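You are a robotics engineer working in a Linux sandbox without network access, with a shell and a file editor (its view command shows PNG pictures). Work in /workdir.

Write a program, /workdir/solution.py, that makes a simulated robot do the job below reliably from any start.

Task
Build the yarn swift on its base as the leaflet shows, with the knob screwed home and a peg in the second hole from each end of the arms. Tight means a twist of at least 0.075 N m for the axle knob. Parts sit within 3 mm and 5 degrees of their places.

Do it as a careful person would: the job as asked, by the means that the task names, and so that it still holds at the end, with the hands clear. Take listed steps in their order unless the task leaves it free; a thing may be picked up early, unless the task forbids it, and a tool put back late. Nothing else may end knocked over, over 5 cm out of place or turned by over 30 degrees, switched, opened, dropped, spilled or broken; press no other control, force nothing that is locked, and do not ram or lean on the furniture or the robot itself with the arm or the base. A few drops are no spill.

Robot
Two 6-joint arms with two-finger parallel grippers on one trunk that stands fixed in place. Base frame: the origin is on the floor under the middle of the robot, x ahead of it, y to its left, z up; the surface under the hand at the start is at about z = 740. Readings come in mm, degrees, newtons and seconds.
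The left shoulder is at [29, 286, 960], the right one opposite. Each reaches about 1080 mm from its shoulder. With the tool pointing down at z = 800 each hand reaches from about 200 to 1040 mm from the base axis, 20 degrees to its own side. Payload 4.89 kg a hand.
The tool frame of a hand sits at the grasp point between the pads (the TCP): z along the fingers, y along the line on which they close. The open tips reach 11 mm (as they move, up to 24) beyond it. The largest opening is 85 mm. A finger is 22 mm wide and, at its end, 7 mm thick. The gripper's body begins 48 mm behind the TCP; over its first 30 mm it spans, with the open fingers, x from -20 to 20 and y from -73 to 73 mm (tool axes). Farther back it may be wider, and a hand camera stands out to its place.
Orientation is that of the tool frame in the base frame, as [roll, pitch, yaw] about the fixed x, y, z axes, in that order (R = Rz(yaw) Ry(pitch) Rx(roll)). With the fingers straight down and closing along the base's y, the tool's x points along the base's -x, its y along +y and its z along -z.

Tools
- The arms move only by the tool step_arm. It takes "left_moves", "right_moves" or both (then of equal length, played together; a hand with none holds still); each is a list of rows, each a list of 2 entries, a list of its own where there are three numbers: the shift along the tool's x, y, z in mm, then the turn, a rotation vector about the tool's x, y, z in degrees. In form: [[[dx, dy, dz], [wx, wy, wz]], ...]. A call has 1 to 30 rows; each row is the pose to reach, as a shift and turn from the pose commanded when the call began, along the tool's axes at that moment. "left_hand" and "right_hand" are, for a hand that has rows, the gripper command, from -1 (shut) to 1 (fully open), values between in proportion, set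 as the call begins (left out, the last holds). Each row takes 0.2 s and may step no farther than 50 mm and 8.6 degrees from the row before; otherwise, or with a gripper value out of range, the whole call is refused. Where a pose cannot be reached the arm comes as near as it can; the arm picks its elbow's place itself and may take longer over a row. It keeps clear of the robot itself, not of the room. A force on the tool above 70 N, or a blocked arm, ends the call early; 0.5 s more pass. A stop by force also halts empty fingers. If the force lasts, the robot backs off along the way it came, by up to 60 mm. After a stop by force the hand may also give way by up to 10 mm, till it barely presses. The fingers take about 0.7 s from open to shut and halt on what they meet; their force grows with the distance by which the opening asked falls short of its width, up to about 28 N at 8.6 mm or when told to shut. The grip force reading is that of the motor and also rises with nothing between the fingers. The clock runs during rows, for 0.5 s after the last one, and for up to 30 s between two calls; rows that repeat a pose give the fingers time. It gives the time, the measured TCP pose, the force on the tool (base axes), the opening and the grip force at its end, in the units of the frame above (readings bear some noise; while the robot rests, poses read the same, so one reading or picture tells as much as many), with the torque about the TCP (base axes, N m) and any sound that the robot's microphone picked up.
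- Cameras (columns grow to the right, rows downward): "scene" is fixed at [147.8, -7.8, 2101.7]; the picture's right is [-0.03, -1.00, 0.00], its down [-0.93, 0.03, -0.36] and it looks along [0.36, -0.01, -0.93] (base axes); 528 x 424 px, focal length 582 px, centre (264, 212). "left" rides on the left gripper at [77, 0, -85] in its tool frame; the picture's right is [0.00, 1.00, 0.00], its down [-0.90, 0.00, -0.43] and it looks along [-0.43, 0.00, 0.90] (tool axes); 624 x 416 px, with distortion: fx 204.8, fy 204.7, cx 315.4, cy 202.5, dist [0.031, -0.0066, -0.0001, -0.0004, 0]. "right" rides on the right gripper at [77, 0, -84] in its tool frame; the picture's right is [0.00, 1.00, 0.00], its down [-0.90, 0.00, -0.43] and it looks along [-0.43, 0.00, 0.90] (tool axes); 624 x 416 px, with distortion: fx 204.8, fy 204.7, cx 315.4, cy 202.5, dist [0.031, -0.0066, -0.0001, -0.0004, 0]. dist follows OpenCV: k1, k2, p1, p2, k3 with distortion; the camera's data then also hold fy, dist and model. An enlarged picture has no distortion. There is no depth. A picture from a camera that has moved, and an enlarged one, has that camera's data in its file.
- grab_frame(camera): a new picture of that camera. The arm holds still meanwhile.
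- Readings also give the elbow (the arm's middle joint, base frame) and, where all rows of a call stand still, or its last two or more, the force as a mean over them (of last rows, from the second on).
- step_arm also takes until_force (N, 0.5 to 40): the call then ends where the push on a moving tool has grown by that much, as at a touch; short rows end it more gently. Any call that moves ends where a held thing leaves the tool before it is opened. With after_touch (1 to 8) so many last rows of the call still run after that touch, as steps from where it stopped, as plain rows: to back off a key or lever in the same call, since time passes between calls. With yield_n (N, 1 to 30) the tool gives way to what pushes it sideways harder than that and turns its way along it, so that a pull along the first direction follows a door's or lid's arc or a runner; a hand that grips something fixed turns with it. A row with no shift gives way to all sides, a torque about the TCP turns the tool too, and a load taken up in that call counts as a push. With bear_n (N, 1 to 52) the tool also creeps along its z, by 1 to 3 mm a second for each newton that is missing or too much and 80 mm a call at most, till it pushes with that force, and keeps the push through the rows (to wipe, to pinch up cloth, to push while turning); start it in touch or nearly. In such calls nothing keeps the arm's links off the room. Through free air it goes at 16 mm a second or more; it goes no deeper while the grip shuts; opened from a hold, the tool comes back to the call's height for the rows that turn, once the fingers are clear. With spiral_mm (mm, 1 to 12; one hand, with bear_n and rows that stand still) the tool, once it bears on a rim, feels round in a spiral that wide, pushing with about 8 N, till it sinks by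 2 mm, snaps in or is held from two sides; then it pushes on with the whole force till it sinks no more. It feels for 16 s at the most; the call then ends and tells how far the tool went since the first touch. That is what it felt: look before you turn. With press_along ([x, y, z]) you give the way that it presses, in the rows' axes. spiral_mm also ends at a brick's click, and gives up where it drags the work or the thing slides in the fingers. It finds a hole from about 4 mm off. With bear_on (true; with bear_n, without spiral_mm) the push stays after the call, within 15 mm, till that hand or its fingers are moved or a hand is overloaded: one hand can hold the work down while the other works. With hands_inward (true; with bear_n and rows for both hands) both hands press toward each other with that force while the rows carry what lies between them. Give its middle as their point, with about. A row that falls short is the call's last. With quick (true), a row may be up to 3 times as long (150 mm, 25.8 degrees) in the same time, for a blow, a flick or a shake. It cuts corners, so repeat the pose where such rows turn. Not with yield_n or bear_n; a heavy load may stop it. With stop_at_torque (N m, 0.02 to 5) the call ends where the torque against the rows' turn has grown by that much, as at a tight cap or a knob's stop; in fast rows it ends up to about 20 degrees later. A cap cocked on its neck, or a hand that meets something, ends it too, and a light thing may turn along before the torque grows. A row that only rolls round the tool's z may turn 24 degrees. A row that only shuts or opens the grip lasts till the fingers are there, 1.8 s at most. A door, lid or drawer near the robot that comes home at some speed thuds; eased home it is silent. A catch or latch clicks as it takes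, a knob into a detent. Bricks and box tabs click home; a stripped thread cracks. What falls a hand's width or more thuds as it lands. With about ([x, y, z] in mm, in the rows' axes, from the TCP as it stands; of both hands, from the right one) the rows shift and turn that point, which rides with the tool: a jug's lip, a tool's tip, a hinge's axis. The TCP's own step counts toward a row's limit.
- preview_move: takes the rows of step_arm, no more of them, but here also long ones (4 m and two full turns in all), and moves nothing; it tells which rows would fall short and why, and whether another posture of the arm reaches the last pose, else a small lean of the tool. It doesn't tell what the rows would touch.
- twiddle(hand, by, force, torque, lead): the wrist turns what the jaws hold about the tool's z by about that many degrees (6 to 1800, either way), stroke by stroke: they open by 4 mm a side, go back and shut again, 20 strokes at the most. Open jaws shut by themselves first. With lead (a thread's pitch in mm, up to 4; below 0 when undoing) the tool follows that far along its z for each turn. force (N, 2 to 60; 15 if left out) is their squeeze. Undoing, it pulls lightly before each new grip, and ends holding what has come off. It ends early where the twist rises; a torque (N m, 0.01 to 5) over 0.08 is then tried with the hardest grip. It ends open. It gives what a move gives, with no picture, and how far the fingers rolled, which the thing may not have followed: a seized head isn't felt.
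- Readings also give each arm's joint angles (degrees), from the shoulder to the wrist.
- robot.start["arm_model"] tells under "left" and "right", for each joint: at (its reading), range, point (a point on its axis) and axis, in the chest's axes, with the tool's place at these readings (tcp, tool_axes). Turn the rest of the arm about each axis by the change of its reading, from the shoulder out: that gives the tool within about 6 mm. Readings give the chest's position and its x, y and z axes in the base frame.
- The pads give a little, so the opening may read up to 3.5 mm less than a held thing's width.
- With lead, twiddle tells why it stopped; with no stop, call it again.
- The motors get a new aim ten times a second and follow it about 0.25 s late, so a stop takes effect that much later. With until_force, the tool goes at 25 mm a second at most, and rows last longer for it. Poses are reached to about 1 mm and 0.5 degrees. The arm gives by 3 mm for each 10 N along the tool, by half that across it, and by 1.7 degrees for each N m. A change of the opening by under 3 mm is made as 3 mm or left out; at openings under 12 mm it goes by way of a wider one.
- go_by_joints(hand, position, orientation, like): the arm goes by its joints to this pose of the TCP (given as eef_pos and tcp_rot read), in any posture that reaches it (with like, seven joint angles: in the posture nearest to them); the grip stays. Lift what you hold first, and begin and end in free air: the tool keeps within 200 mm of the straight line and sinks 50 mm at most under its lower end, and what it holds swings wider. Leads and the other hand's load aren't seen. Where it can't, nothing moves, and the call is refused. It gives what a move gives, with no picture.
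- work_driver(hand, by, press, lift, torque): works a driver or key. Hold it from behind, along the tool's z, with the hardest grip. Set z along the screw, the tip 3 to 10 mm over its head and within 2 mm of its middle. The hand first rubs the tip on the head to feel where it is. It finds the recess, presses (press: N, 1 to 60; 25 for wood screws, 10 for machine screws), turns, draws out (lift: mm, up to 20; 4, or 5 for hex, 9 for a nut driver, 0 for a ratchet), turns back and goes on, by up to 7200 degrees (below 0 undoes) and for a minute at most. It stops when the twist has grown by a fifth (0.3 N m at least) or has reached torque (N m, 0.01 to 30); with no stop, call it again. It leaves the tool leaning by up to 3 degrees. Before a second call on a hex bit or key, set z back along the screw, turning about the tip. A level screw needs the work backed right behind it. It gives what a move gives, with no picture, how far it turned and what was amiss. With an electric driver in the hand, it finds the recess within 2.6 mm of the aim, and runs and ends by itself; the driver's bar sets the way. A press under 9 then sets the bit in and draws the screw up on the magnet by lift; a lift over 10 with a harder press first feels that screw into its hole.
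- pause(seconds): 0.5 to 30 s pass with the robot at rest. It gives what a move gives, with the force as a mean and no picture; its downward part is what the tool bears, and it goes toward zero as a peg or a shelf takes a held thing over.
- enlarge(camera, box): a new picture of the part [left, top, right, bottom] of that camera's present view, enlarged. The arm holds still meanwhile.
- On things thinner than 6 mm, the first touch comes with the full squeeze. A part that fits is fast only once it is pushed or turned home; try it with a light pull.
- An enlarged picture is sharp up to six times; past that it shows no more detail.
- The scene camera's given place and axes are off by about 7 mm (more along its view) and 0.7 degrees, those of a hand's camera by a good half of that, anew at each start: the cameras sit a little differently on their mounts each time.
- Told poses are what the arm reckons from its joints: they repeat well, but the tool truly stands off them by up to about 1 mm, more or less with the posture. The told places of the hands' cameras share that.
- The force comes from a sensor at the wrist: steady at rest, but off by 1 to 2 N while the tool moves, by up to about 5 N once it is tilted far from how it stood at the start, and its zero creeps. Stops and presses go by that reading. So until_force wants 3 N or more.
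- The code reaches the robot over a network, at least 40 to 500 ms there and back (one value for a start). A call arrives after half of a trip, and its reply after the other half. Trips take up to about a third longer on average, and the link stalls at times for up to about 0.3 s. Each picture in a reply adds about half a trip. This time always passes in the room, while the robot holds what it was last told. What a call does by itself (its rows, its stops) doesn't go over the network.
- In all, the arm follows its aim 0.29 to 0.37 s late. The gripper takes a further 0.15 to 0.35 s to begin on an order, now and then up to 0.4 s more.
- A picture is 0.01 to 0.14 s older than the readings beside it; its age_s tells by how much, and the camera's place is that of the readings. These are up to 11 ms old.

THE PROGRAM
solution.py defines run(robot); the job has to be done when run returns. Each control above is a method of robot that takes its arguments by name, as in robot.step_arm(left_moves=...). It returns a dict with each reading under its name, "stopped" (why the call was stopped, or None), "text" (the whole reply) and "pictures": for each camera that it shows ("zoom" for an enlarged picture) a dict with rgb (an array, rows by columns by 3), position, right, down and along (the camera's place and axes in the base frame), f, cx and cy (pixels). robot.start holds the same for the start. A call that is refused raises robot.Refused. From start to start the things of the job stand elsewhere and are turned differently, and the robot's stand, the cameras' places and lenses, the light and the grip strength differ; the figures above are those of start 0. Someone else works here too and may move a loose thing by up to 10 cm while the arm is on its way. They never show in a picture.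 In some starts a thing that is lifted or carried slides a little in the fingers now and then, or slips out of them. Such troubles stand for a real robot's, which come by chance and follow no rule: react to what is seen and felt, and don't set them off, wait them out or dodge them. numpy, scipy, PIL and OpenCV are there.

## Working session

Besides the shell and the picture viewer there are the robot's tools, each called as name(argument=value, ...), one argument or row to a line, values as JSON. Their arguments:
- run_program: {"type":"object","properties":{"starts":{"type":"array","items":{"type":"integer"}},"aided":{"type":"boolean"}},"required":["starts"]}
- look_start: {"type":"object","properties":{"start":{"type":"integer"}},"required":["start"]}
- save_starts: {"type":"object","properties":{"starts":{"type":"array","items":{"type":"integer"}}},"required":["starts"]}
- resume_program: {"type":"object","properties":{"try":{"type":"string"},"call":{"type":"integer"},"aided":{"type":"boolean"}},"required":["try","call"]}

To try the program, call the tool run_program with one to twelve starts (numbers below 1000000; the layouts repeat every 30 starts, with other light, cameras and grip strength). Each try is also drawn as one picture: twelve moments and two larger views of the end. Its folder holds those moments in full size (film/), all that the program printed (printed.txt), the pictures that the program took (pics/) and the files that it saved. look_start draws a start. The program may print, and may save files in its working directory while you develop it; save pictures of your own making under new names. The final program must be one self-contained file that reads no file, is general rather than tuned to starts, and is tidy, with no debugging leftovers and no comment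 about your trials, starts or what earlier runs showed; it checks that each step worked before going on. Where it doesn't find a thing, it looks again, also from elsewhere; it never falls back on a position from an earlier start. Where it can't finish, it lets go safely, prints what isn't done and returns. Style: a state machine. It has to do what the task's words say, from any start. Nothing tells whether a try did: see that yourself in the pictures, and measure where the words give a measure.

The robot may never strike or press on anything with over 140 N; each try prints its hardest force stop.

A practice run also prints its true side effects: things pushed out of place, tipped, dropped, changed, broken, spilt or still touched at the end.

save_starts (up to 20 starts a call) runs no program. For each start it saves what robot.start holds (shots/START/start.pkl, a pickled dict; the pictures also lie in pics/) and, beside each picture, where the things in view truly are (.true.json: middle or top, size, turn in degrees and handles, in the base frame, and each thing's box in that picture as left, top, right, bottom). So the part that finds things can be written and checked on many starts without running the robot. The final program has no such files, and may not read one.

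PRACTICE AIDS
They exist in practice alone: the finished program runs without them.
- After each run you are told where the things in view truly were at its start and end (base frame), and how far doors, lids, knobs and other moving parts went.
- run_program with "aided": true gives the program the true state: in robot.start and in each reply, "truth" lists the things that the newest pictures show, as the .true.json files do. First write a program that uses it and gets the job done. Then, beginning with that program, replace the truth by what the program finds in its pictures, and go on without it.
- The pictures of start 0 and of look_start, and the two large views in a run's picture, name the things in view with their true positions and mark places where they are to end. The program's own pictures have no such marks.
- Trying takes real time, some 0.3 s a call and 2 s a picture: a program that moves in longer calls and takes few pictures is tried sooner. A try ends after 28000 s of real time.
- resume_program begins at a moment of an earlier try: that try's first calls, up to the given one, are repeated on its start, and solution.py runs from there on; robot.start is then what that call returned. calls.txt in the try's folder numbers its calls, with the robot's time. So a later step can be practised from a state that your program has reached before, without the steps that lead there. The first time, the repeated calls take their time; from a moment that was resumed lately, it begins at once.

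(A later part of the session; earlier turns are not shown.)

View /tmp/ends_033.png

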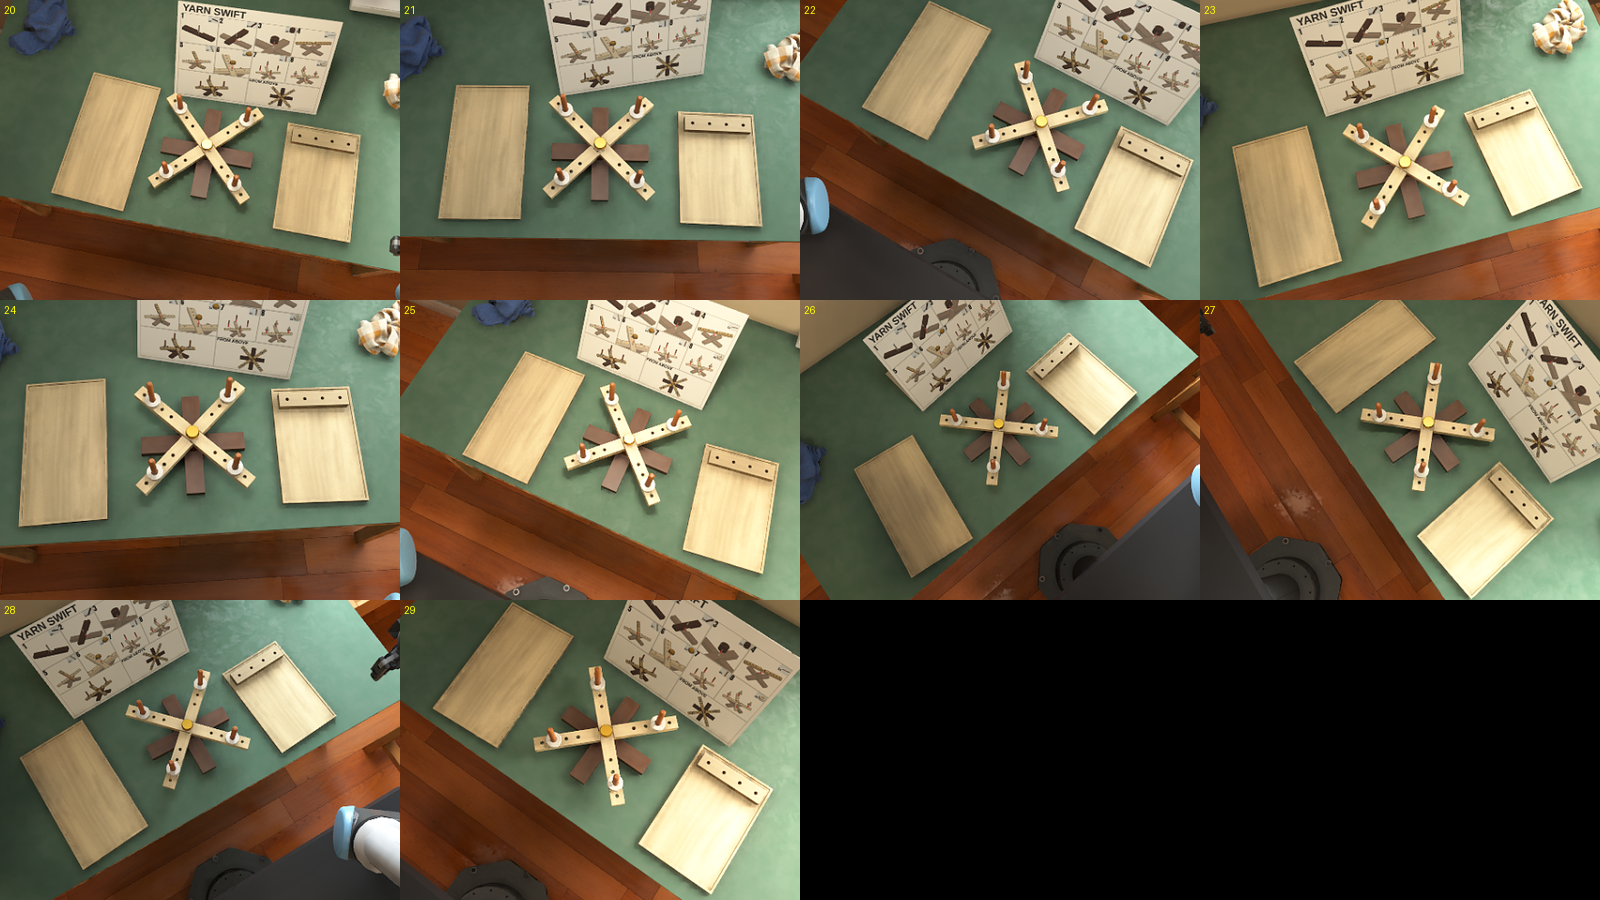

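run_program(
  starts=[272,284,287,271,277,283,290,292,293,296,297,299],
)

```text
start 272: the program ran to its end; ended at 963 s after 426 calls; force stops 0; side effects: none; picture: runs/034_start272/film.png
truly, at the start (base frame, mm): cross foot middle [715.0, 170.0, 761.0], turned 177.0 degrees; swift hub middle [627.0, -400.0, 765.0], turned -82.0 degrees; swift arm middle [768.0, 256.0, 758.0], turned -5.0 degrees; swift arm middle [773.0, 319.0, 758.0], turned -5.0 degrees; skein peg middle [837.0, -350.0, 807.0], turned -82.0 degrees; yarn rest middle [699.0, -399.0, 755.0], turned -82.0 degrees; skein peg middle [843.0, -396.0, 807.0], turned -82.0 degrees; yarn rest middle [708.0, -510.0, 755.0], turned -99.0 degrees; skein peg middle [850.0, -442.0, 807.0], turned -82.0 degrees; yarn rest middle [767.0, -390.0, 755.0], turned -82.0 degrees; skein peg middle [856.0, -487.0, 807.0], turned -82.0 degrees; yarn rest middle [778.0, -469.0, 755.0], turned -82.0 degrees; axle knob middle [654.0, -511.0, 758.0], turned 102.0 degrees; fittings board middle [733.0, -435.0, 754.0], turned -82.0 degrees; arm board middle [768.0, 251.0, 746.0], turned -95.0 degrees; swift base middle [752.0, -100.0, 786.0], turned -90.0 degrees
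truly, at the end (base frame, mm): cross foot middle [753.0, -100.0, 752.0], turned 180.0 degrees; swift hub middle [753.0, -100.0, 781.0], turned -56.0 degrees; swift arm middle [753.0, -100.0, 809.0], turned -46.0 degrees; swift arm middle [753.0, -100.0, 809.0], turned -136.0 degrees; skein peg middle [846.0, -10.0, 858.0], turned -80.0 degrees; yarn rest middle [846.0, -10.0, 826.0], turned 179.0 degrees; skein peg middle [843.0, -194.0, 858.0], turned -79.0 degrees; yarn rest middle [843.0, -194.0, 826.0], turned -124.0 degrees; skein peg middle [662.0, -7.0, 858.0], turned -35.0 degrees; yarn rest middle [662.0, -7.0, 826.0], turned -70.0 degrees; skein peg middle [658.0, -189.0, 858.0], turned -58.0 degrees; yarn rest middle [658.0, -189.0, 826.0], turned 11.0 degrees; axle knob middle [753.0, -100.0, 830.0], turned 154.0 degrees
The yarn swift is built.

start 284: the program ran to its end; ended at 1026 s after 468 calls; force stops 0; side effects: none; picture: runs/034_start284/film.png
truly, at the start (base frame, mm): cross foot middle [798.0, 173.0, 762.0], turned 168.0 degrees; swift hub middle [676.0, -389.0, 765.0], turned -39.0 degrees; swift arm middle [794.0, 268.0, 758.0], turned 1.0 degrees; swift arm middle [793.0, 331.0, 758.0], turned 1.0 degrees; skein peg middle [891.0, -331.0, 807.0], turned -83.0 degrees; yarn rest middle [753.0, -376.0, 755.0], turned -83.0 degrees; skein peg middle [897.0, -377.0, 807.0], turned -83.0 degrees; yarn rest middle [762.0, -456.0, 755.0], turned -83.0 degrees; skein peg middle [902.0, -423.0, 807.0], turned -83.0 degrees; yarn rest middle [827.0, -328.0, 755.0], turned 99.0 degrees; skein peg middle [907.0, -468.0, 807.0], turned -83.0 degrees; yarn rest middle [829.0, -448.0, 755.0], turned -83.0 degrees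; axle knob middle [684.0, -455.0, 758.0], turned 13.0 degrees; fittings board middle [785.0, -413.0, 754.0], turned -83.0 degrees; swift base middle [802.0, -100.0, 786.0], turned -90.0 degrees; arm board middle [794.0, 263.0, 746.0], turned -89.0 degrees
truly, at the end (base frame, mm): cross foot middle [802.0, -102.0, 752.0], turned -180.0 degrees; swift hub middle [801.0, -102.0, 781.0], turned 10.0 degrees; swift arm middle [801.0, -102.0, 809.0], turned -44.0 degrees; swift arm middle [801.0, -102.0, 809.0], turned -134.0 degrees; skein peg middle [892.0, -9.0, 858.0], turned -78.0 degrees; yarn rest middle [891.0, -9.0, 826.0], turned 0.0 degrees; skein peg middle [894.0, -193.0, 858.0], turned -101.0 degrees; yarn rest middle [894.0, -193.0, 826.0], turned -52.0 degrees; skein peg middle [709.0, -11.0, 858.0], turned -55.0 degrees; yarn rest middle [712.0, -195.0, 826.0], turned 165.0 degrees; skein peg middle [711.0, -196.0, 858.0], turned -55.0 degrees; yarn rest middle [709.0, -12.0, 826.0], turned -76.0 degrees; axle knob middle [801.0, -102.0, 830.0], turned 29.0 degrees
The yarn swift is built.

start 287: the program ran to its end; ended at 954 s after 433 calls; force stops 0; side effects: none; picture: runs/034_start287/film.png
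truly, at the start (base frame, mm): cross foot middle [722.0, 135.0, 760.0], turned 2.0 degrees; swift hub middle [616.0, -370.0, 765.0], turned -104.0 degrees; swift arm middle [760.0, 203.0, 758.0], turned 2.0 degrees; swift arm middle [758.0, 266.0, 758.0], turned 2.0 degrees; skein peg middle [846.0, -337.0, 807.0], turned -87.0 degrees; yarn rest middle [692.0, -427.0, 755.0], turned 86.0 degrees; skein peg middle [849.0, -383.0, 807.0], turned -87.0 degrees; yarn rest middle [692.0, -493.0, 755.0], turned 75.0 degrees; skein peg middle [851.0, -429.0, 807.0], turned -87.0 degrees; yarn rest middle [774.0, -347.0, 755.0], turned -70.0 degrees; skein peg middle [854.0, -475.0, 807.0], turned -87.0 degrees; yarn rest middle [683.0, -342.0, 755.0], turned -9.0 degrees; axle knob middle [638.0, -463.0, 758.0], turned -87.0 degrees; fittings board middle [735.0, -412.0, 754.0], turned -87.0 degrees; arm board middle [760.0, 198.0, 746.0], turned -88.0 degrees
truly, at the end (base frame, mm): cross foot middle [751.0, -96.0, 752.0], turned -180.0 degrees; swift hub middle [752.0, -96.0, 781.0], turned -73.0 degrees; swift arm middle [751.0, -96.0, 809.0], turned -45.0 degrees; swift arm middle [752.0, -97.0, 809.0], turned -134.0 degrees; skein peg middle [843.0, -188.0, 858.0], turned -75.0 degrees; yarn rest middle [843.0, -188.0, 826.0], turned 59.0 degrees; skein peg middle [843.0, -4.0, 858.0], turned -77.0 degrees; yarn rest middle [659.0, -5.0, 826.0], turned 93.0 degrees; skein peg middle [659.0, -5.0, 858.0], turned -58.0 degrees; yarn rest middle [660.0, -189.0, 826.0], turned 31.0 degrees; skein peg middle [660.0, -189.0, 858.0], turned -56.0 degrees; yarn rest middle [843.0, -5.0, 826.0], turned -43.0 degrees; axle knob middle [751.0, -96.0, 830.0], turned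 -48.0 degrees
The yarn swift is built.

start 271: the program ran to its end; ended at 1065 s after 457 calls; force stops 0; side effects: none; picture: runs/034_start271/film.png
truly, at the start (base frame, mm): cross foot middle [676.0, 167.0, 760.0], turned -171.0 degrees; swift hub middle [535.0, -371.0, 765.0], turned -154.0 degrees; swift arm middle [652.0, 225.0, 758.0], turned 5.0 degrees; swift arm middle [646.0, 288.0, 758.0], turned 5.0 degrees; skein peg middle [723.0, -273.0, 807.0], turned -75.0 degrees; yarn rest middle [593.0, -339.0, 755.0], turned -75.0 degrees; skein peg middle [735.0, -317.0, 807.0], turned -75.0 degrees; yarn rest middle [606.0, -445.0, 755.0], turned -89.0 degrees; skein peg middle [748.0, -361.0, 807.0], turned -75.0 degrees; yarn rest middle [641.0, -303.0, 755.0], turned -153.0 degrees; skein peg middle [760.0, -406.0, 807.0], turned -75.0 degrees; yarn rest middle [684.0, -378.0, 755.0], turned 21.0 degrees; axle knob middle [546.0, -440.0, 758.0], turned -75.0 degrees; fittings board middle [631.0, -370.0, 754.0], turned -75.0 degrees; swift base middle [652.0, -50.0, 786.0], turned -90.0 degrees; arm board middle [652.0, 220.0, 746.0], turned -85.0 degrees
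truly, at the end (base frame, mm): cross foot middle [653.0, -50.0, 752.0], turned -180.0 degrees; swift hub middle [653.0, -50.0, 781.0], turned -110.0 degrees; swift arm middle [653.0, -51.0, 809.0], turned -46.0 degrees; swift arm middle [653.0, -51.0, 809.0], turned 45.0 degrees; skein peg middle [745.0, 41.0, 858.0], turned -56.0 degrees; yarn rest middle [745.0, 42.0, 826.0], turned -108.0 degrees; skein peg middle [744.0, -144.0, 858.0], turned -57.0 degrees; yarn rest middle [744.0, -144.0, 826.0], turned -92.0 degrees; skein peg middle [562.0, 43.0, 858.0], turned -35.0 degrees; yarn rest middle [563.0, 42.0, 826.0], turned 157.0 degrees; skein peg middle [561.0, -142.0, 858.0], turned -34.0 degrees; yarn rest middle [562.0, -142.0, 826.0], turned 60.0 degrees; axle knob middle [653.0, -50.0, 830.0], turned -25.0 degrees; fittings board middle [631.0, -370.0, 754.0], turned -75.0 degrees
The yarn swift is built.

start 277: the program ran to its end; ended at 1006 s after 430 calls; force stops 0; side effects: none; picture: runs/034_start277/film.png
truly, at the start (base frame, mm): cross foot middle [590.0, 182.0, 762.0], turned 168.0 degrees; swift hub middle [506.0, -360.0, 765.0], turned 97.0 degrees; swift arm middle [655.0, 295.0, 758.0], turned 0.0 degrees; swift arm middle [654.0, 358.0, 758.0], turned 0.0 degrees; skein peg middle [720.0, -289.0, 807.0], turned -85.0 degrees; yarn rest middle [580.0, -329.0, 755.0], turned -85.0 degrees; skein peg middle [724.0, -335.0, 807.0], turned -85.0 degrees; yarn rest middle [586.0, -409.0, 755.0], turned -85.0 degrees; skein peg middle [727.0, -381.0, 807.0], turned -85.0 degrees; yarn rest middle [648.0, -324.0, 755.0], turned -85.0 degrees; skein peg middle [731.0, -427.0, 807.0], turned -85.0 degrees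; yarn rest middle [654.0, -404.0, 755.0], turned -85.0 degrees; axle knob middle [484.0, -440.0, 758.0], turned 34.0 degrees; arm board middle [655.0, 290.0, 746.0], turned -90.0 degrees; fittings board middle [611.0, -367.0, 754.0], turned -85.0 degrees; swift base middle [652.0, -50.0, 786.0], turned -90.0 degrees
truly, at the end (base frame, mm): cross foot middle [653.0, -50.0, 752.0], turned 180.0 degrees; swift hub middle [653.0, -50.0, 781.0], turned 141.0 degrees; swift arm middle [652.0, -50.0, 809.0], turned -46.0 degrees; swift arm middle [652.0, -50.0, 809.0], turned 44.0 degrees; skein peg middle [562.0, 43.0, 858.0], turned -57.0 degrees; yarn rest middle [743.0, -143.0, 826.0], turned -123.0 degrees; skein peg middle [743.0, -144.0, 858.0], turned -59.0 degrees; yarn rest middle [746.0, 41.0, 826.0], turned -142.0 degrees; skein peg middle [746.0, 40.0, 858.0], turned -55.0 degrees; yarn rest middle [559.0, -140.0, 826.0], turned -51.0 degrees; skein peg middle [559.0, -141.0, 858.0], turned -57.0 degrees; yarn rest middle [562.0, 43.0, 826.0], turned -117.0 degrees; axle knob middle [652.0, -51.0, 830.0], turned 79.0 degrees; fittings board middle [611.0, -367.0, 754.0], turned -85.0 degrees
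The yarn swift is built.

start 283: the program ran to its end; ended at 1182 s after 561 calls; force stops 0; side effects: none; picture: runs/034_start283/film.png
truly, at the start (base frame, mm): cross foot middle [780.0, 333.0, 762.0], turned -6.0 degrees; swift hub middle [664.0, -234.0, 765.0], turned 79.0 degrees; swift arm middle [805.0, 438.0, 758.0], turned 5.0 degrees; swift arm middle [799.0, 500.0, 758.0], turned 5.0 degrees; skein peg middle [878.0, -144.0, 807.0], turned -86.0 degrees; yarn rest middle [707.0, -160.0, 755.0], turned -172.0 degrees; skein peg middle [881.0, -190.0, 807.0], turned -86.0 degrees; yarn rest middle [742.0, -262.0, 755.0], turned -86.0 degrees; skein peg middle [884.0, -236.0, 807.0], turned -86.0 degrees; yarn rest middle [805.0, -178.0, 755.0], turned -86.0 degrees; skein peg middle [887.0, -282.0, 807.0], turned -86.0 degrees; yarn rest middle [807.0, -246.0, 755.0], turned 85.0 degrees; axle knob middle [658.0, -309.0, 758.0], turned -176.0 degrees; fittings board middle [768.0, -221.0, 754.0], turned -86.0 degrees; arm board middle [805.0, 433.0, 746.0], turned -85.0 degrees; swift base middle [802.0, 100.0, 786.0], turned -90.0 degrees
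truly, at the end (base frame, mm): cross foot middle [803.0, 100.0, 752.0], turned 0.0 degrees; swift hub middle [803.0, 100.0, 781.0], turned 106.0 degrees; swift arm middle [803.0, 100.0, 809.0], turned -46.0 degrees; swift arm middle [802.0, 100.0, 809.0], turned 44.0 degrees; skein peg middle [896.0, 190.0, 858.0], turned -54.0 degrees; yarn rest middle [896.0, 190.0, 826.0], turned -147.0 degrees; skein peg middle [708.0, 10.0, 858.0], turned -80.0 degrees; yarn rest middle [742.0, -262.0, 755.0], turned -86.0 degrees; skein peg middle [712.0, 194.0, 858.0], turned -55.0 degrees; yarn rest middle [805.0, -178.0, 755.0], turned -86.0 degrees; skein peg middle [893.0, 7.0, 858.0], turned -54.0 degrees; yarn rest middle [807.0, -246.0, 755.0], turned 85.0 degrees; axle knob middle [803.0, 101.0, 830.0], turned -111.0 degrees
peg 1: the part is not seen in its place
peg 1: the part is not seen in its place
Not done: yarn rest 2, yarn rest 3, yarn rest 4

start 290: the program ran to its end; ended at 1022 s after 473 calls; force stops 0; side effects: none; picture: runs/034_start290/film.png
truly, at the start (base frame, mm): cross foot middle [654.0, 176.0, 760.0], turned -4.0 degrees; swift hub middle [513.0, -354.0, 765.0], turned 30.0 degrees; swift arm middle [643.0, 242.0, 758.0], turned -4.0 degrees; swift arm middle [647.0, 305.0, 758.0], turned -4.0 degrees; skein peg middle [747.0, -301.0, 807.0], turned -90.0 degrees; yarn rest middle [613.0, -341.0, 755.0], turned 70.0 degrees; skein peg middle [747.0, -347.0, 807.0], turned -90.0 degrees; yarn rest middle [604.0, -410.0, 755.0], turned -90.0 degrees; skein peg middle [747.0, -393.0, 807.0], turned -90.0 degrees; yarn rest middle [685.0, -334.0, 755.0], turned 86.0 degrees; skein peg middle [747.0, -439.0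, 807.0], turned -90.0 degrees; yarn rest middle [662.0, -443.0, 755.0], turned 85.0 degrees; axle knob middle [532.0, -415.0, 758.0], turned -90.0 degrees; fittings board middle [632.0, -370.0, 754.0], turned -90.0 degrees; arm board middle [643.0, 237.0, 746.0], turned -94.0 degrees; swift base middle [652.0, -50.0, 786.0], turned -90.0 degrees
truly, at the end (base frame, mm): cross foot middle [652.0, -49.0, 752.0], turned 0.0 degrees; swift hub middle [652.0, -49.0, 781.0], turned 76.0 degrees; swift arm middle [652.0, -49.0, 809.0], turned -44.0 degrees; swift arm middle [652.0, -50.0, 809.0], turned 45.0 degrees; skein peg middle [561.0, -142.0, 858.0], turned -79.0 degrees; yarn rest middle [746.0, -140.0, 826.0], turned 24.0 degrees; skein peg middle [559.0, 41.0, 858.0], turned -46.0 degrees; yarn rest middle [744.0, 43.0, 826.0], turned -140.0 degrees; skein peg middle [744.0, 43.0, 858.0], turned -56.0 degrees; yarn rest middle [561.0, -142.0, 826.0], turned -111.0 degrees; skein peg middle [746.0, -140.0, 858.0], turned -52.0 degrees; yarn rest middle [559.0, 41.0, 826.0], turned 113.0 degrees; axle knob middle [652.0, -49.0, 830.0], turned -53.0 degrees; fittings board middle [632.0, -370.0, 754.0], turned -90.0 degrees
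yarn rest 4: the right hand was stopped: stopped in row 8 (right hand): the held thing left the tool; the commanded pose is now the measured one
The yarn swift is built.

start 292: the program ran to its end; ended at 1630 s after 584 calls; force stops 0; side effects: none; picture: runs/034_start292/film.png
truly, at the start (base frame, mm): cross foot middle [582.0, 250.0, 760.0], turned 2.0 degrees; swift hub middle [453.0, -327.0, 765.0], turned 63.0 degrees; swift arm middle [619.0, 318.0, 758.0], turned 2.0 degrees; swift arm middle [617.0, 381.0, 758.0], turned 2.0 degrees; skein peg middle [688.0, -279.0, 807.0], turned -88.0 degrees; yarn rest middle [546.0, -312.0, 755.0], turned -88.0 degrees; skein peg middle [689.0, -325.0, 807.0], turned -88.0 degrees; yarn rest middle [505.0, -406.0, 755.0], turned 95.0 degrees; skein peg middle [690.0, -371.0, 807.0], turned -88.0 degrees; yarn rest middle [613.0, -319.0, 755.0], turned -114.0 degrees; skein peg middle [692.0, -417.0, 807.0], turned -88.0 degrees; yarn rest middle [617.0, -413.0, 755.0], turned -31.0 degrees; axle knob middle [455.0, -432.0, 758.0], turned 1.0 degrees; fittings board middle [575.0, -351.0, 754.0], turned -88.0 degrees; arm board middle [620.0, 313.0, 746.0], turned -88.0 degrees; swift base middle [602.0, -50.0, 786.0], turned -90.0 degrees
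truly, at the end (base frame, mm): cross foot middle [602.0, -50.0, 752.0], turned 0.0 degrees; swift hub middle [602.0, -50.0, 781.0], turned 95.0 degrees; swift arm middle [602.0, -50.0, 809.0], turned -45.0 degrees; swift arm middle [603.0, -50.0, 809.0], turned 45.0 degrees; skein peg middle [511.0, -143.0, 858.0], turned -79.0 degrees; yarn rest middle [694.0, -142.0, 826.0], turned -136.0 degrees; skein peg middle [511.0, 41.0, 858.0], turned -56.0 degrees; yarn rest middle [694.0, 41.0, 826.0], turned 68.0 degrees; skein peg middle [694.0, -142.0, 858.0], turned -78.0 degrees; yarn rest middle [511.0, 41.0, 826.0], turned -155.0 degrees; skein peg middle [694.0, 42.0, 858.0], turned -56.0 degrees; yarn rest middle [511.0, -143.0, 826.0], turned 42.0 degrees; axle knob middle [602.0, -50.0, 830.0], turned 54.0 degrees; fittings board middle [575.0, -351.0, 754.0], turned -88.0 degrees; arm board middle [620.0, 313.0, 746.0], turned -88.0 degrees
The yarn swift is built.

start 293: the program ran to its end; ended at 1031 s after 422 calls; force stops 0; side effects: none; picture: runs/034_start293/film.png
truly, at the start (base frame, mm): cross foot middle [660.0, 263.0, 760.0], turned 3.0 degrees; swift hub middle [574.0, -289.0, 765.0], turned -83.0 degrees; swift arm middle [697.0, 332.0, 758.0], turned 3.0 degrees; swift arm middle [694.0, 395.0, 758.0], turned 3.0 degrees; skein peg middle [785.0, -245.0, 807.0], turned -83.0 degrees; yarn rest middle [636.0, -286.0, 755.0], turned -111.0 degrees; skein peg middle [790.0, -290.0, 807.0], turned -83.0 degrees; yarn rest middle [656.0, -370.0, 755.0], turned -83.0 degrees; skein peg middle [796.0, -336.0, 807.0], turned -83.0 degrees; yarn rest middle [714.0, -282.0, 755.0], turned -83.0 degrees; skein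 peg middle [801.0, -382.0, 807.0], turned -83.0 degrees; yarn rest middle [723.0, -362.0, 755.0], turned -83.0 degrees; axle knob middle [570.0, -403.0, 758.0], turned 63.0 degrees; arm board middle [697.0, 327.0, 746.0], turned -87.0 degrees; swift base middle [702.0, 0.0, 786.0], turned -90.0 degrees; fittings board middle [679.0, -327.0, 754.0], turned -83.0 degrees
truly, at the end (base frame, mm): cross foot middle [700.0, 1.0, 752.0], turned 0.0 degrees; swift hub middle [700.0, 1.0, 781.0], turned -52.0 degrees; swift arm middle [700.0, 1.0, 809.0], turned -46.0 degrees; swift arm middle [700.0, 1.0, 809.0], turned 44.0 degrees; skein peg middle [607.0, -89.0, 858.0], turned -80.0 degrees; yarn rest middle [794.0, 92.0, 826.0], turned -135.0 degrees; skein peg middle [791.0, -92.0, 858.0], turned -58.0 degrees; yarn rest middle [790.0, -92.0, 826.0], turned -146.0 degrees; skein peg middle [794.0, 91.0, 858.0], turned -57.0 degrees; yarn rest middle [607.0, -89.0, 826.0], turned -40.0 degrees; skein peg middle [610.0, 94.0, 858.0], turned -58.0 degrees; yarn rest middle [610.0, 94.0, 826.0], turned -129.0 degrees; axle knob middle [700.0, 1.0, 830.0], turned 104.0 degrees
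The yarn swift is built.

start 296: the program ran to its end; ended at 1045 s after 449 calls; force stops 0; side effects: none; picture: runs/034_start296/film.png
truly, at the start (base frame, mm): cross foot middle [651.0, 245.0, 762.0], turned -169.0 degrees; swift hub middle [509.0, -279.0, 765.0], turned -85.0 degrees; swift arm middle [647.0, 355.0, 758.0], turned -7.0 degrees; swift arm middle [655.0, 418.0, 758.0], turned -7.0 degrees; skein peg middle [722.0, -243.0, 807.0], turned -85.0 degrees; yarn rest middle [577.0, -250.0, 755.0], turned 162.0 degrees; skein peg middle [725.0, -289.0, 807.0], turned -85.0 degrees; yarn rest middle [588.0, -363.0, 755.0], turned -85.0 degrees; skein peg middle [729.0, -335.0, 807.0], turned -85.0 degrees; yarn rest middle [649.0, -278.0, 755.0], turned -85.0 degrees; skein peg middle [733.0, -381.0, 807.0], turned -85.0 degrees; yarn rest middle [643.0, -349.0, 755.0], turned -65.0 degrees; axle knob middle [524.0, -355.0, 758.0], turned 154.0 degrees; fittings board middle [613.0, -321.0, 754.0], turned -85.0 degrees; swift base middle [652.0, 0.0, 786.0], turned -90.0 degrees; arm board middle [647.0, 350.0, 746.0], turned -97.0 degrees
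truly, at the end (base frame, mm): cross foot middle [652.0, -1.0, 752.0], turned 179.0 degrees; swift hub middle [652.0, -1.0, 781.0], turned -96.0 degrees; swift arm middle [652.0, -1.0, 809.0], turned -46.0 degrees; swift arm middle [652.0, -1.0, 809.0], turned 44.0 degrees; skein peg middle [559.0, -92.0, 858.0], turned -80.0 degrees; yarn rest middle [744.0, -94.0, 826.0], turned 147.0 degrees; skein peg middle [561.0, 92.0, 858.0], turned -58.0 degrees; yarn rest middle [744.0, 89.0, 826.0], turned -145.0 degrees; skein peg middle [745.0, 89.0, 858.0], turned -79.0 degrees; yarn rest middle [559.0, -92.0, 826.0], turned -36.0 degrees; skein peg middle [743.0, -94.0, 858.0], turned -57.0 degrees; yarn rest middle [562.0, 92.0, 826.0], turned -111.0 degrees; axle knob middle [652.0, -1.0, 830.0], turned -168.0 degrees; arm board middle [647.0, 350.0, 746.0], turned -97.0 degrees; fittings board middle [613.0, -321.0, 754.0], turned -85.0 degrees
The yarn swift is built.

start 297: the program ran to its end; ended at 1101 s after 448 calls; force stops 0; side effects: none; picture: runs/034_start297/film.png
truly, at the start (base frame, mm): cross foot middle [771.0, 311.0, 762.0], turned 17.0 degrees; swift hub middle [621.0, -170.0, 765.0], turned -84.0 degrees; swift arm middle [754.0, 414.0, 758.0], turned 4.0 degrees; swift arm middle [749.0, 477.0, 758.0], turned 4.0 degrees; skein peg middle [833.0, -129.0, 807.0], turned -84.0 degrees; yarn rest middle [694.0, -173.0, 755.0], turned -84.0 degrees; skein peg middle [838.0, -175.0, 807.0], turned -84.0 degrees; yarn rest middle [686.0, -292.0, 755.0], turned -154.0 degrees; skein peg middle [843.0, -221.0, 807.0], turned -84.0 degrees; yarn rest middle [751.0, -137.0, 755.0], turned 23.0 degrees; skein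 peg middle [847.0, -266.0, 807.0], turned -84.0 degrees; yarn rest middle [729.0, -225.0, 755.0], turned 96.0 degrees; axle knob middle [592.0, -281.0, 758.0], turned -33.0 degrees; arm board middle [754.0, 410.0, 746.0], turned -86.0 degrees; fittings board middle [726.0, -210.0, 754.0], turned -84.0 degrees; swift base middle [752.0, 100.0, 786.0], turned -90.0 degrees
truly, at the end (base frame, mm): cross foot middle [753.0, 100.0, 752.0], turned 0.0 degrees; swift hub middle [753.0, 100.0, 781.0], turned -56.0 degrees; swift arm middle [752.0, 100.0, 809.0], turned -46.0 degrees; swift arm middle [752.0, 100.0, 809.0], turned 44.0 degrees; skein peg middle [846.0, 191.0, 858.0], turned -57.0 degrees; yarn rest middle [846.0, 191.0, 826.0], turned -81.0 degrees; skein peg middle [659.0, 10.0, 858.0], turned -56.0 degrees; yarn rest middle [662.0, 193.0, 826.0], turned 88.0 degrees; skein peg middle [662.0, 193.0, 858.0], turned -35.0 degrees; yarn rest middle [660.0, 10.0, 826.0], turned 12.0 degrees; skein peg middle [843.0, 7.0, 858.0], turned -57.0 degrees; yarn rest middle [843.0, 7.0, 826.0], turned 110.0 degrees; axle knob middle [752.0, 100.0, 830.0], turned 11.0 degrees
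The yarn swift is built.

start 299: the program ran to its end; ended at 992 s after 427 calls; force stops 0; side effects: none; picture: runs/034_start299/film.png
truly, at the start (base frame, mm): cross foot middle [669.0, 193.0, 762.0], turned 20.0 degrees; swift hub middle [582.0, -320.0, 765.0], turned -90.0 degrees; swift arm middle [704.0, 296.0, 758.0], turned 3.0 degrees; swift arm middle [700.0, 359.0, 758.0], turned 3.0 degrees; skein peg middle [797.0, -301.0, 807.0], turned -90.0 degrees; yarn rest middle [654.0, -330.0, 755.0], turned -90.0 degrees; skein peg middle [797.0, -347.0, 807.0], turned -90.0 degrees; yarn rest middle [614.0, -400.0, 755.0], turned 101.0 degrees; skein peg middle [797.0, -393.0, 807.0], turned -90.0 degrees; yarn rest middle [722.0, -330.0, 755.0], turned -90.0 degrees; skein peg middle [797.0, -439.0, 807.0], turned -90.0 degrees; yarn rest middle [722.0, -410.0, 755.0], turned -90.0 degrees; axle knob middle [554.0, -452.0, 758.0], turned -42.0 degrees; fittings board middle [682.0, -370.0, 754.0], turned -90.0 degrees; swift base middle [702.0, -50.0, 786.0], turned -90.0 degrees; arm board middle [704.0, 291.0, 746.0], turned -87.0 degrees
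truly, at the end (base frame, mm): cross foot middle [702.0, -49.0, 752.0], turned 0.0 degrees; swift hub middle [703.0, -50.0, 781.0], turned -73.0 degrees; swift arm middle [703.0, -49.0, 809.0], turned -45.0 degrees; swift arm middle [703.0, -49.0, 809.0], turned 45.0 degrees; skein peg middle [610.0, -141.0, 858.0], turned -78.0 degrees; yarn rest middle [795.0, -142.0, 826.0], turned -147.0 degrees; skein peg middle [612.0, 43.0, 858.0], turned -58.0 degrees; yarn rest middle [795.0, 42.0, 826.0], turned 36.0 degrees; skein peg middle [795.0, 42.0, 858.0], turned -34.0 degrees; yarn rest middle [610.0, -141.0, 826.0], turned -53.0 degrees; skein peg middle [794.0, -142.0, 858.0], turned -77.0 degrees; yarn rest middle [612.0, 43.0, 826.0], turned -125.0 degrees; axle knob middle [703.0, -49.0, 830.0], turned 10.0 degrees
The yarn swift is built.
```

```bash
cd /workdir; cat runs/034_start283/printed.txt; ls runs/034_start283/pics | wc -l; ls runs/034_start283/pics | grep png | tail -60 | tr '\n' ' '; echo; tail -190 runs/034_start283/calls.txt | awk '{printf "%s:%s:%s ", $1,$2,$4} END{print ""}'
```

```text
peg 1: the part is not seen in its place
peg 1: the part is not seen in its place
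Not done: yarn rest 2, yarn rest 3, yarn rest 4
420
488_zoom.png 490_zoom.png 492_zoom.png 494_zoom.png 496_zoom.png 499_zoom.png 501_zoom.png 503_zoom.png 505_zoom.png 507_zoom.png 509_zoom.png 511_zoom.png 513_zoom.png 515_zoom.png 517_zoom.png 519_zoom.png 521_zoom.png 523_zoom.png 525_zoom.png 527_zoom.png 529_zoom.png 531_zoom.png 533_zoom.png 536_zoom.png 538_zoom.png 540_zoom.png 542_zoom.png 544_zoom.png 546_zoom.png 548_zoom.png 550_zoom.png 552_zoom.png 554_zoom.png 556_zoom.png 558_zoom.png 560_zoom.png 562_zoom.png 564_zoom.png 566_zoom.png 568_zoom.png 570_zoom.png 573_zoom.png 575_zoom.png 577_zoom.png 579_zoom.png 581_zoom.png 583_zoom.png 585_zoom.png 587_zoom.png 589_zoom.png 591_zoom.png 593_zoom.png 595_zoom.png 597_zoom.png 599_zoom.png 601_zoom.png 603_zoom.png 605_zoom.png 607_zoom.png 609_zoom.png 
372:859.6:enlarge 373:861.6:step_arm 374:861.8:enlarge 375:863.7:step_arm 376:863.8:enlarge 377:865.7:step_arm 378:867.2:step_arm 379:868.8:step_arm 380:870.9:step_arm 381:872.9:step_arm 382:874.1:pause 383:875.8:step_arm 384:877.4:step_arm 385:877.5:enlarge 386:879.4:step_arm 387:879.5:enlarge 388:887.0:step_arm 389:893.6:step_arm 390:895.2:step_arm 391:895.3:enlarge 392:897.2:step_arm 393:897.3:enlarge 394:905.5:step_arm 395:905.6:enlarge 396:908.9:step_arm 397:911.2:step_arm 398:912.4:pause 399:914.7:step_arm 400:914.9:enlarge 401:919.7:step_arm 402:919.9:enlarge 403:921.7:step_arm 404:921.9:enlarge 405:923.5:step_arm 406:923.7:enlarge 407:925.8:step_arm 408:932.3:step_arm 409:933.8:step_arm 410:935.0:pause 411:936.9:step_arm 412:942.9:step_arm 413:943.1:enlarge 414:944.9:step_arm 415:945.1:enlarge 416:953.0:step_arm 417:956.8:step_arm 418:957.0:enlarge 419:958.8:step_arm 420:959.0:enlarge 421:964.3:step_arm 422:964.4:enlarge 423:967.1:step_arm 424:967.3:enlarge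 425:969.1:step_arm 426:969.3:enlarge 427:973.5:step_arm 428:973.6:enlarge 429:976.3:step_arm 430:976.5:enlarge 431:978.3:step_arm 432:978.5:enlarge 433:982.8:step_arm 434:983.0:enlarge 435:985.7:step_arm 436:985.8:enlarge 437:987.7:step_arm 438:987.8:enlarge 439:991.9:step_arm 440:992.1:enlarge 441:994.8:step_arm 442:994.9:enlarge 443:996.8:step_arm 444:996.9:enlarge 445:1001.1:step_arm 446:1001.3:enlarge 447:1004.0:step_arm 448:1004.1:enlarge 449:1006.0:step_arm 450:1006.1:enlarge 451:1010.3:step_arm 452:1010.4:enlarge 453:1013.1:step_arm 454:1013.3:enlarge 455:1015.1:step_arm 456:1015.2:enlarge 457:1019.5:step_arm 458:1019.6:enlarge 459:1022.3:step_arm 460:1022.4:enlarge 461:1024.3:step_arm 462:1024.4:enlarge 463:1028.5:step_arm 464:1028.7:enlarge 465:1031.4:step_arm 466:1031.5:enlarge 467:1033.4:step_arm 468:1033.5:enlarge 469:1037.7:step_arm 470:1037.8:enlarge 471:1040.5:step_arm 472:1040.6:enlarge 473:1042.5:step_arm 474:1042.6:enlarge 475:1047.1:step_arm 476:1047.3:enlarge 477:1050.0:step_arm 478:1050.2:enlarge 479:1052.0:step_arm 480:1052.1:enlarge 481:1056.7:step_arm 482:1056.8:enlarge 483:1059.5:step_arm 484:1059.7:enlarge 485:1061.5:step_arm 486:1061.6:enlarge 487:1065.9:step_arm 488:1066.0:enlarge 489:1068.7:step_arm 490:1068.9:enlarge 491:1070.7:step_arm 492:1070.9:enlarge 493:1075.0:step_arm 494:1075.2:enlarge 495:1077.9:step_arm 496:1078.0:enlarge 497:1079.9:step_arm 498:1080.0:enlarge 499:1084.4:step_arm 500:1084.6:enlarge 501:1087.3:step_arm 502:1087.4:enlarge 503:1089.3:step_arm 504:1089.4:enlarge 505:1093.9:step_arm 506:1094.1:enlarge 507:1096.8:step_arm 508:1096.9:enlarge 509:1098.8:step_arm 510:1098.9:enlarge 511:1103.1:step_arm 512:1103.3:enlarge 513:1106.0:step_arm 514:1106.1:enlarge 515:1108.0:step_arm 516:1108.1:enlarge 517:1112.4:step_arm 518:1112.6:enlarge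 519:1115.3:step_arm 520:1115.4:enlarge 521:1117.3:step_arm 522:1117.4:enlarge 523:1122.3:step_arm 524:1122.5:enlarge 525:1125.4:step_arm 526:1125.5:enlarge 527:1127.4:step_arm 528:1127.5:enlarge 529:1131.6:step_arm 530:1131.8:enlarge 531:1134.5:step_arm 532:1134.6:enlarge 533:1136.5:step_arm 534:1136.6:enlarge 535:1140.7:step_arm 536:1140.9:enlarge 537:1143.6:step_arm 538:1143.7:enlarge 539:1145.6:step_arm 540:1145.7:enlarge 541:1149.8:step_arm 542:1149.9:enlarge 543:1152.6:step_arm 544:1152.8:enlarge 545:1154.6:step_arm 546:1154.7:enlarge 547:1159.0:step_arm 548:1159.2:enlarge 549:1161.9:step_arm 550:1162.0:enlarge 551:1164.0:step_arm 552:1164.1:enlarge 553:1168.2:step_arm 554:1168.4:enlarge 555:1171.1:step_arm 556:1171.3:enlarge 557:1173.1:step_arm 558:1173.3:enlarge 559:1177.9:step_arm 560:1178.0:enlarge 561:1182.2:step_arm 
```

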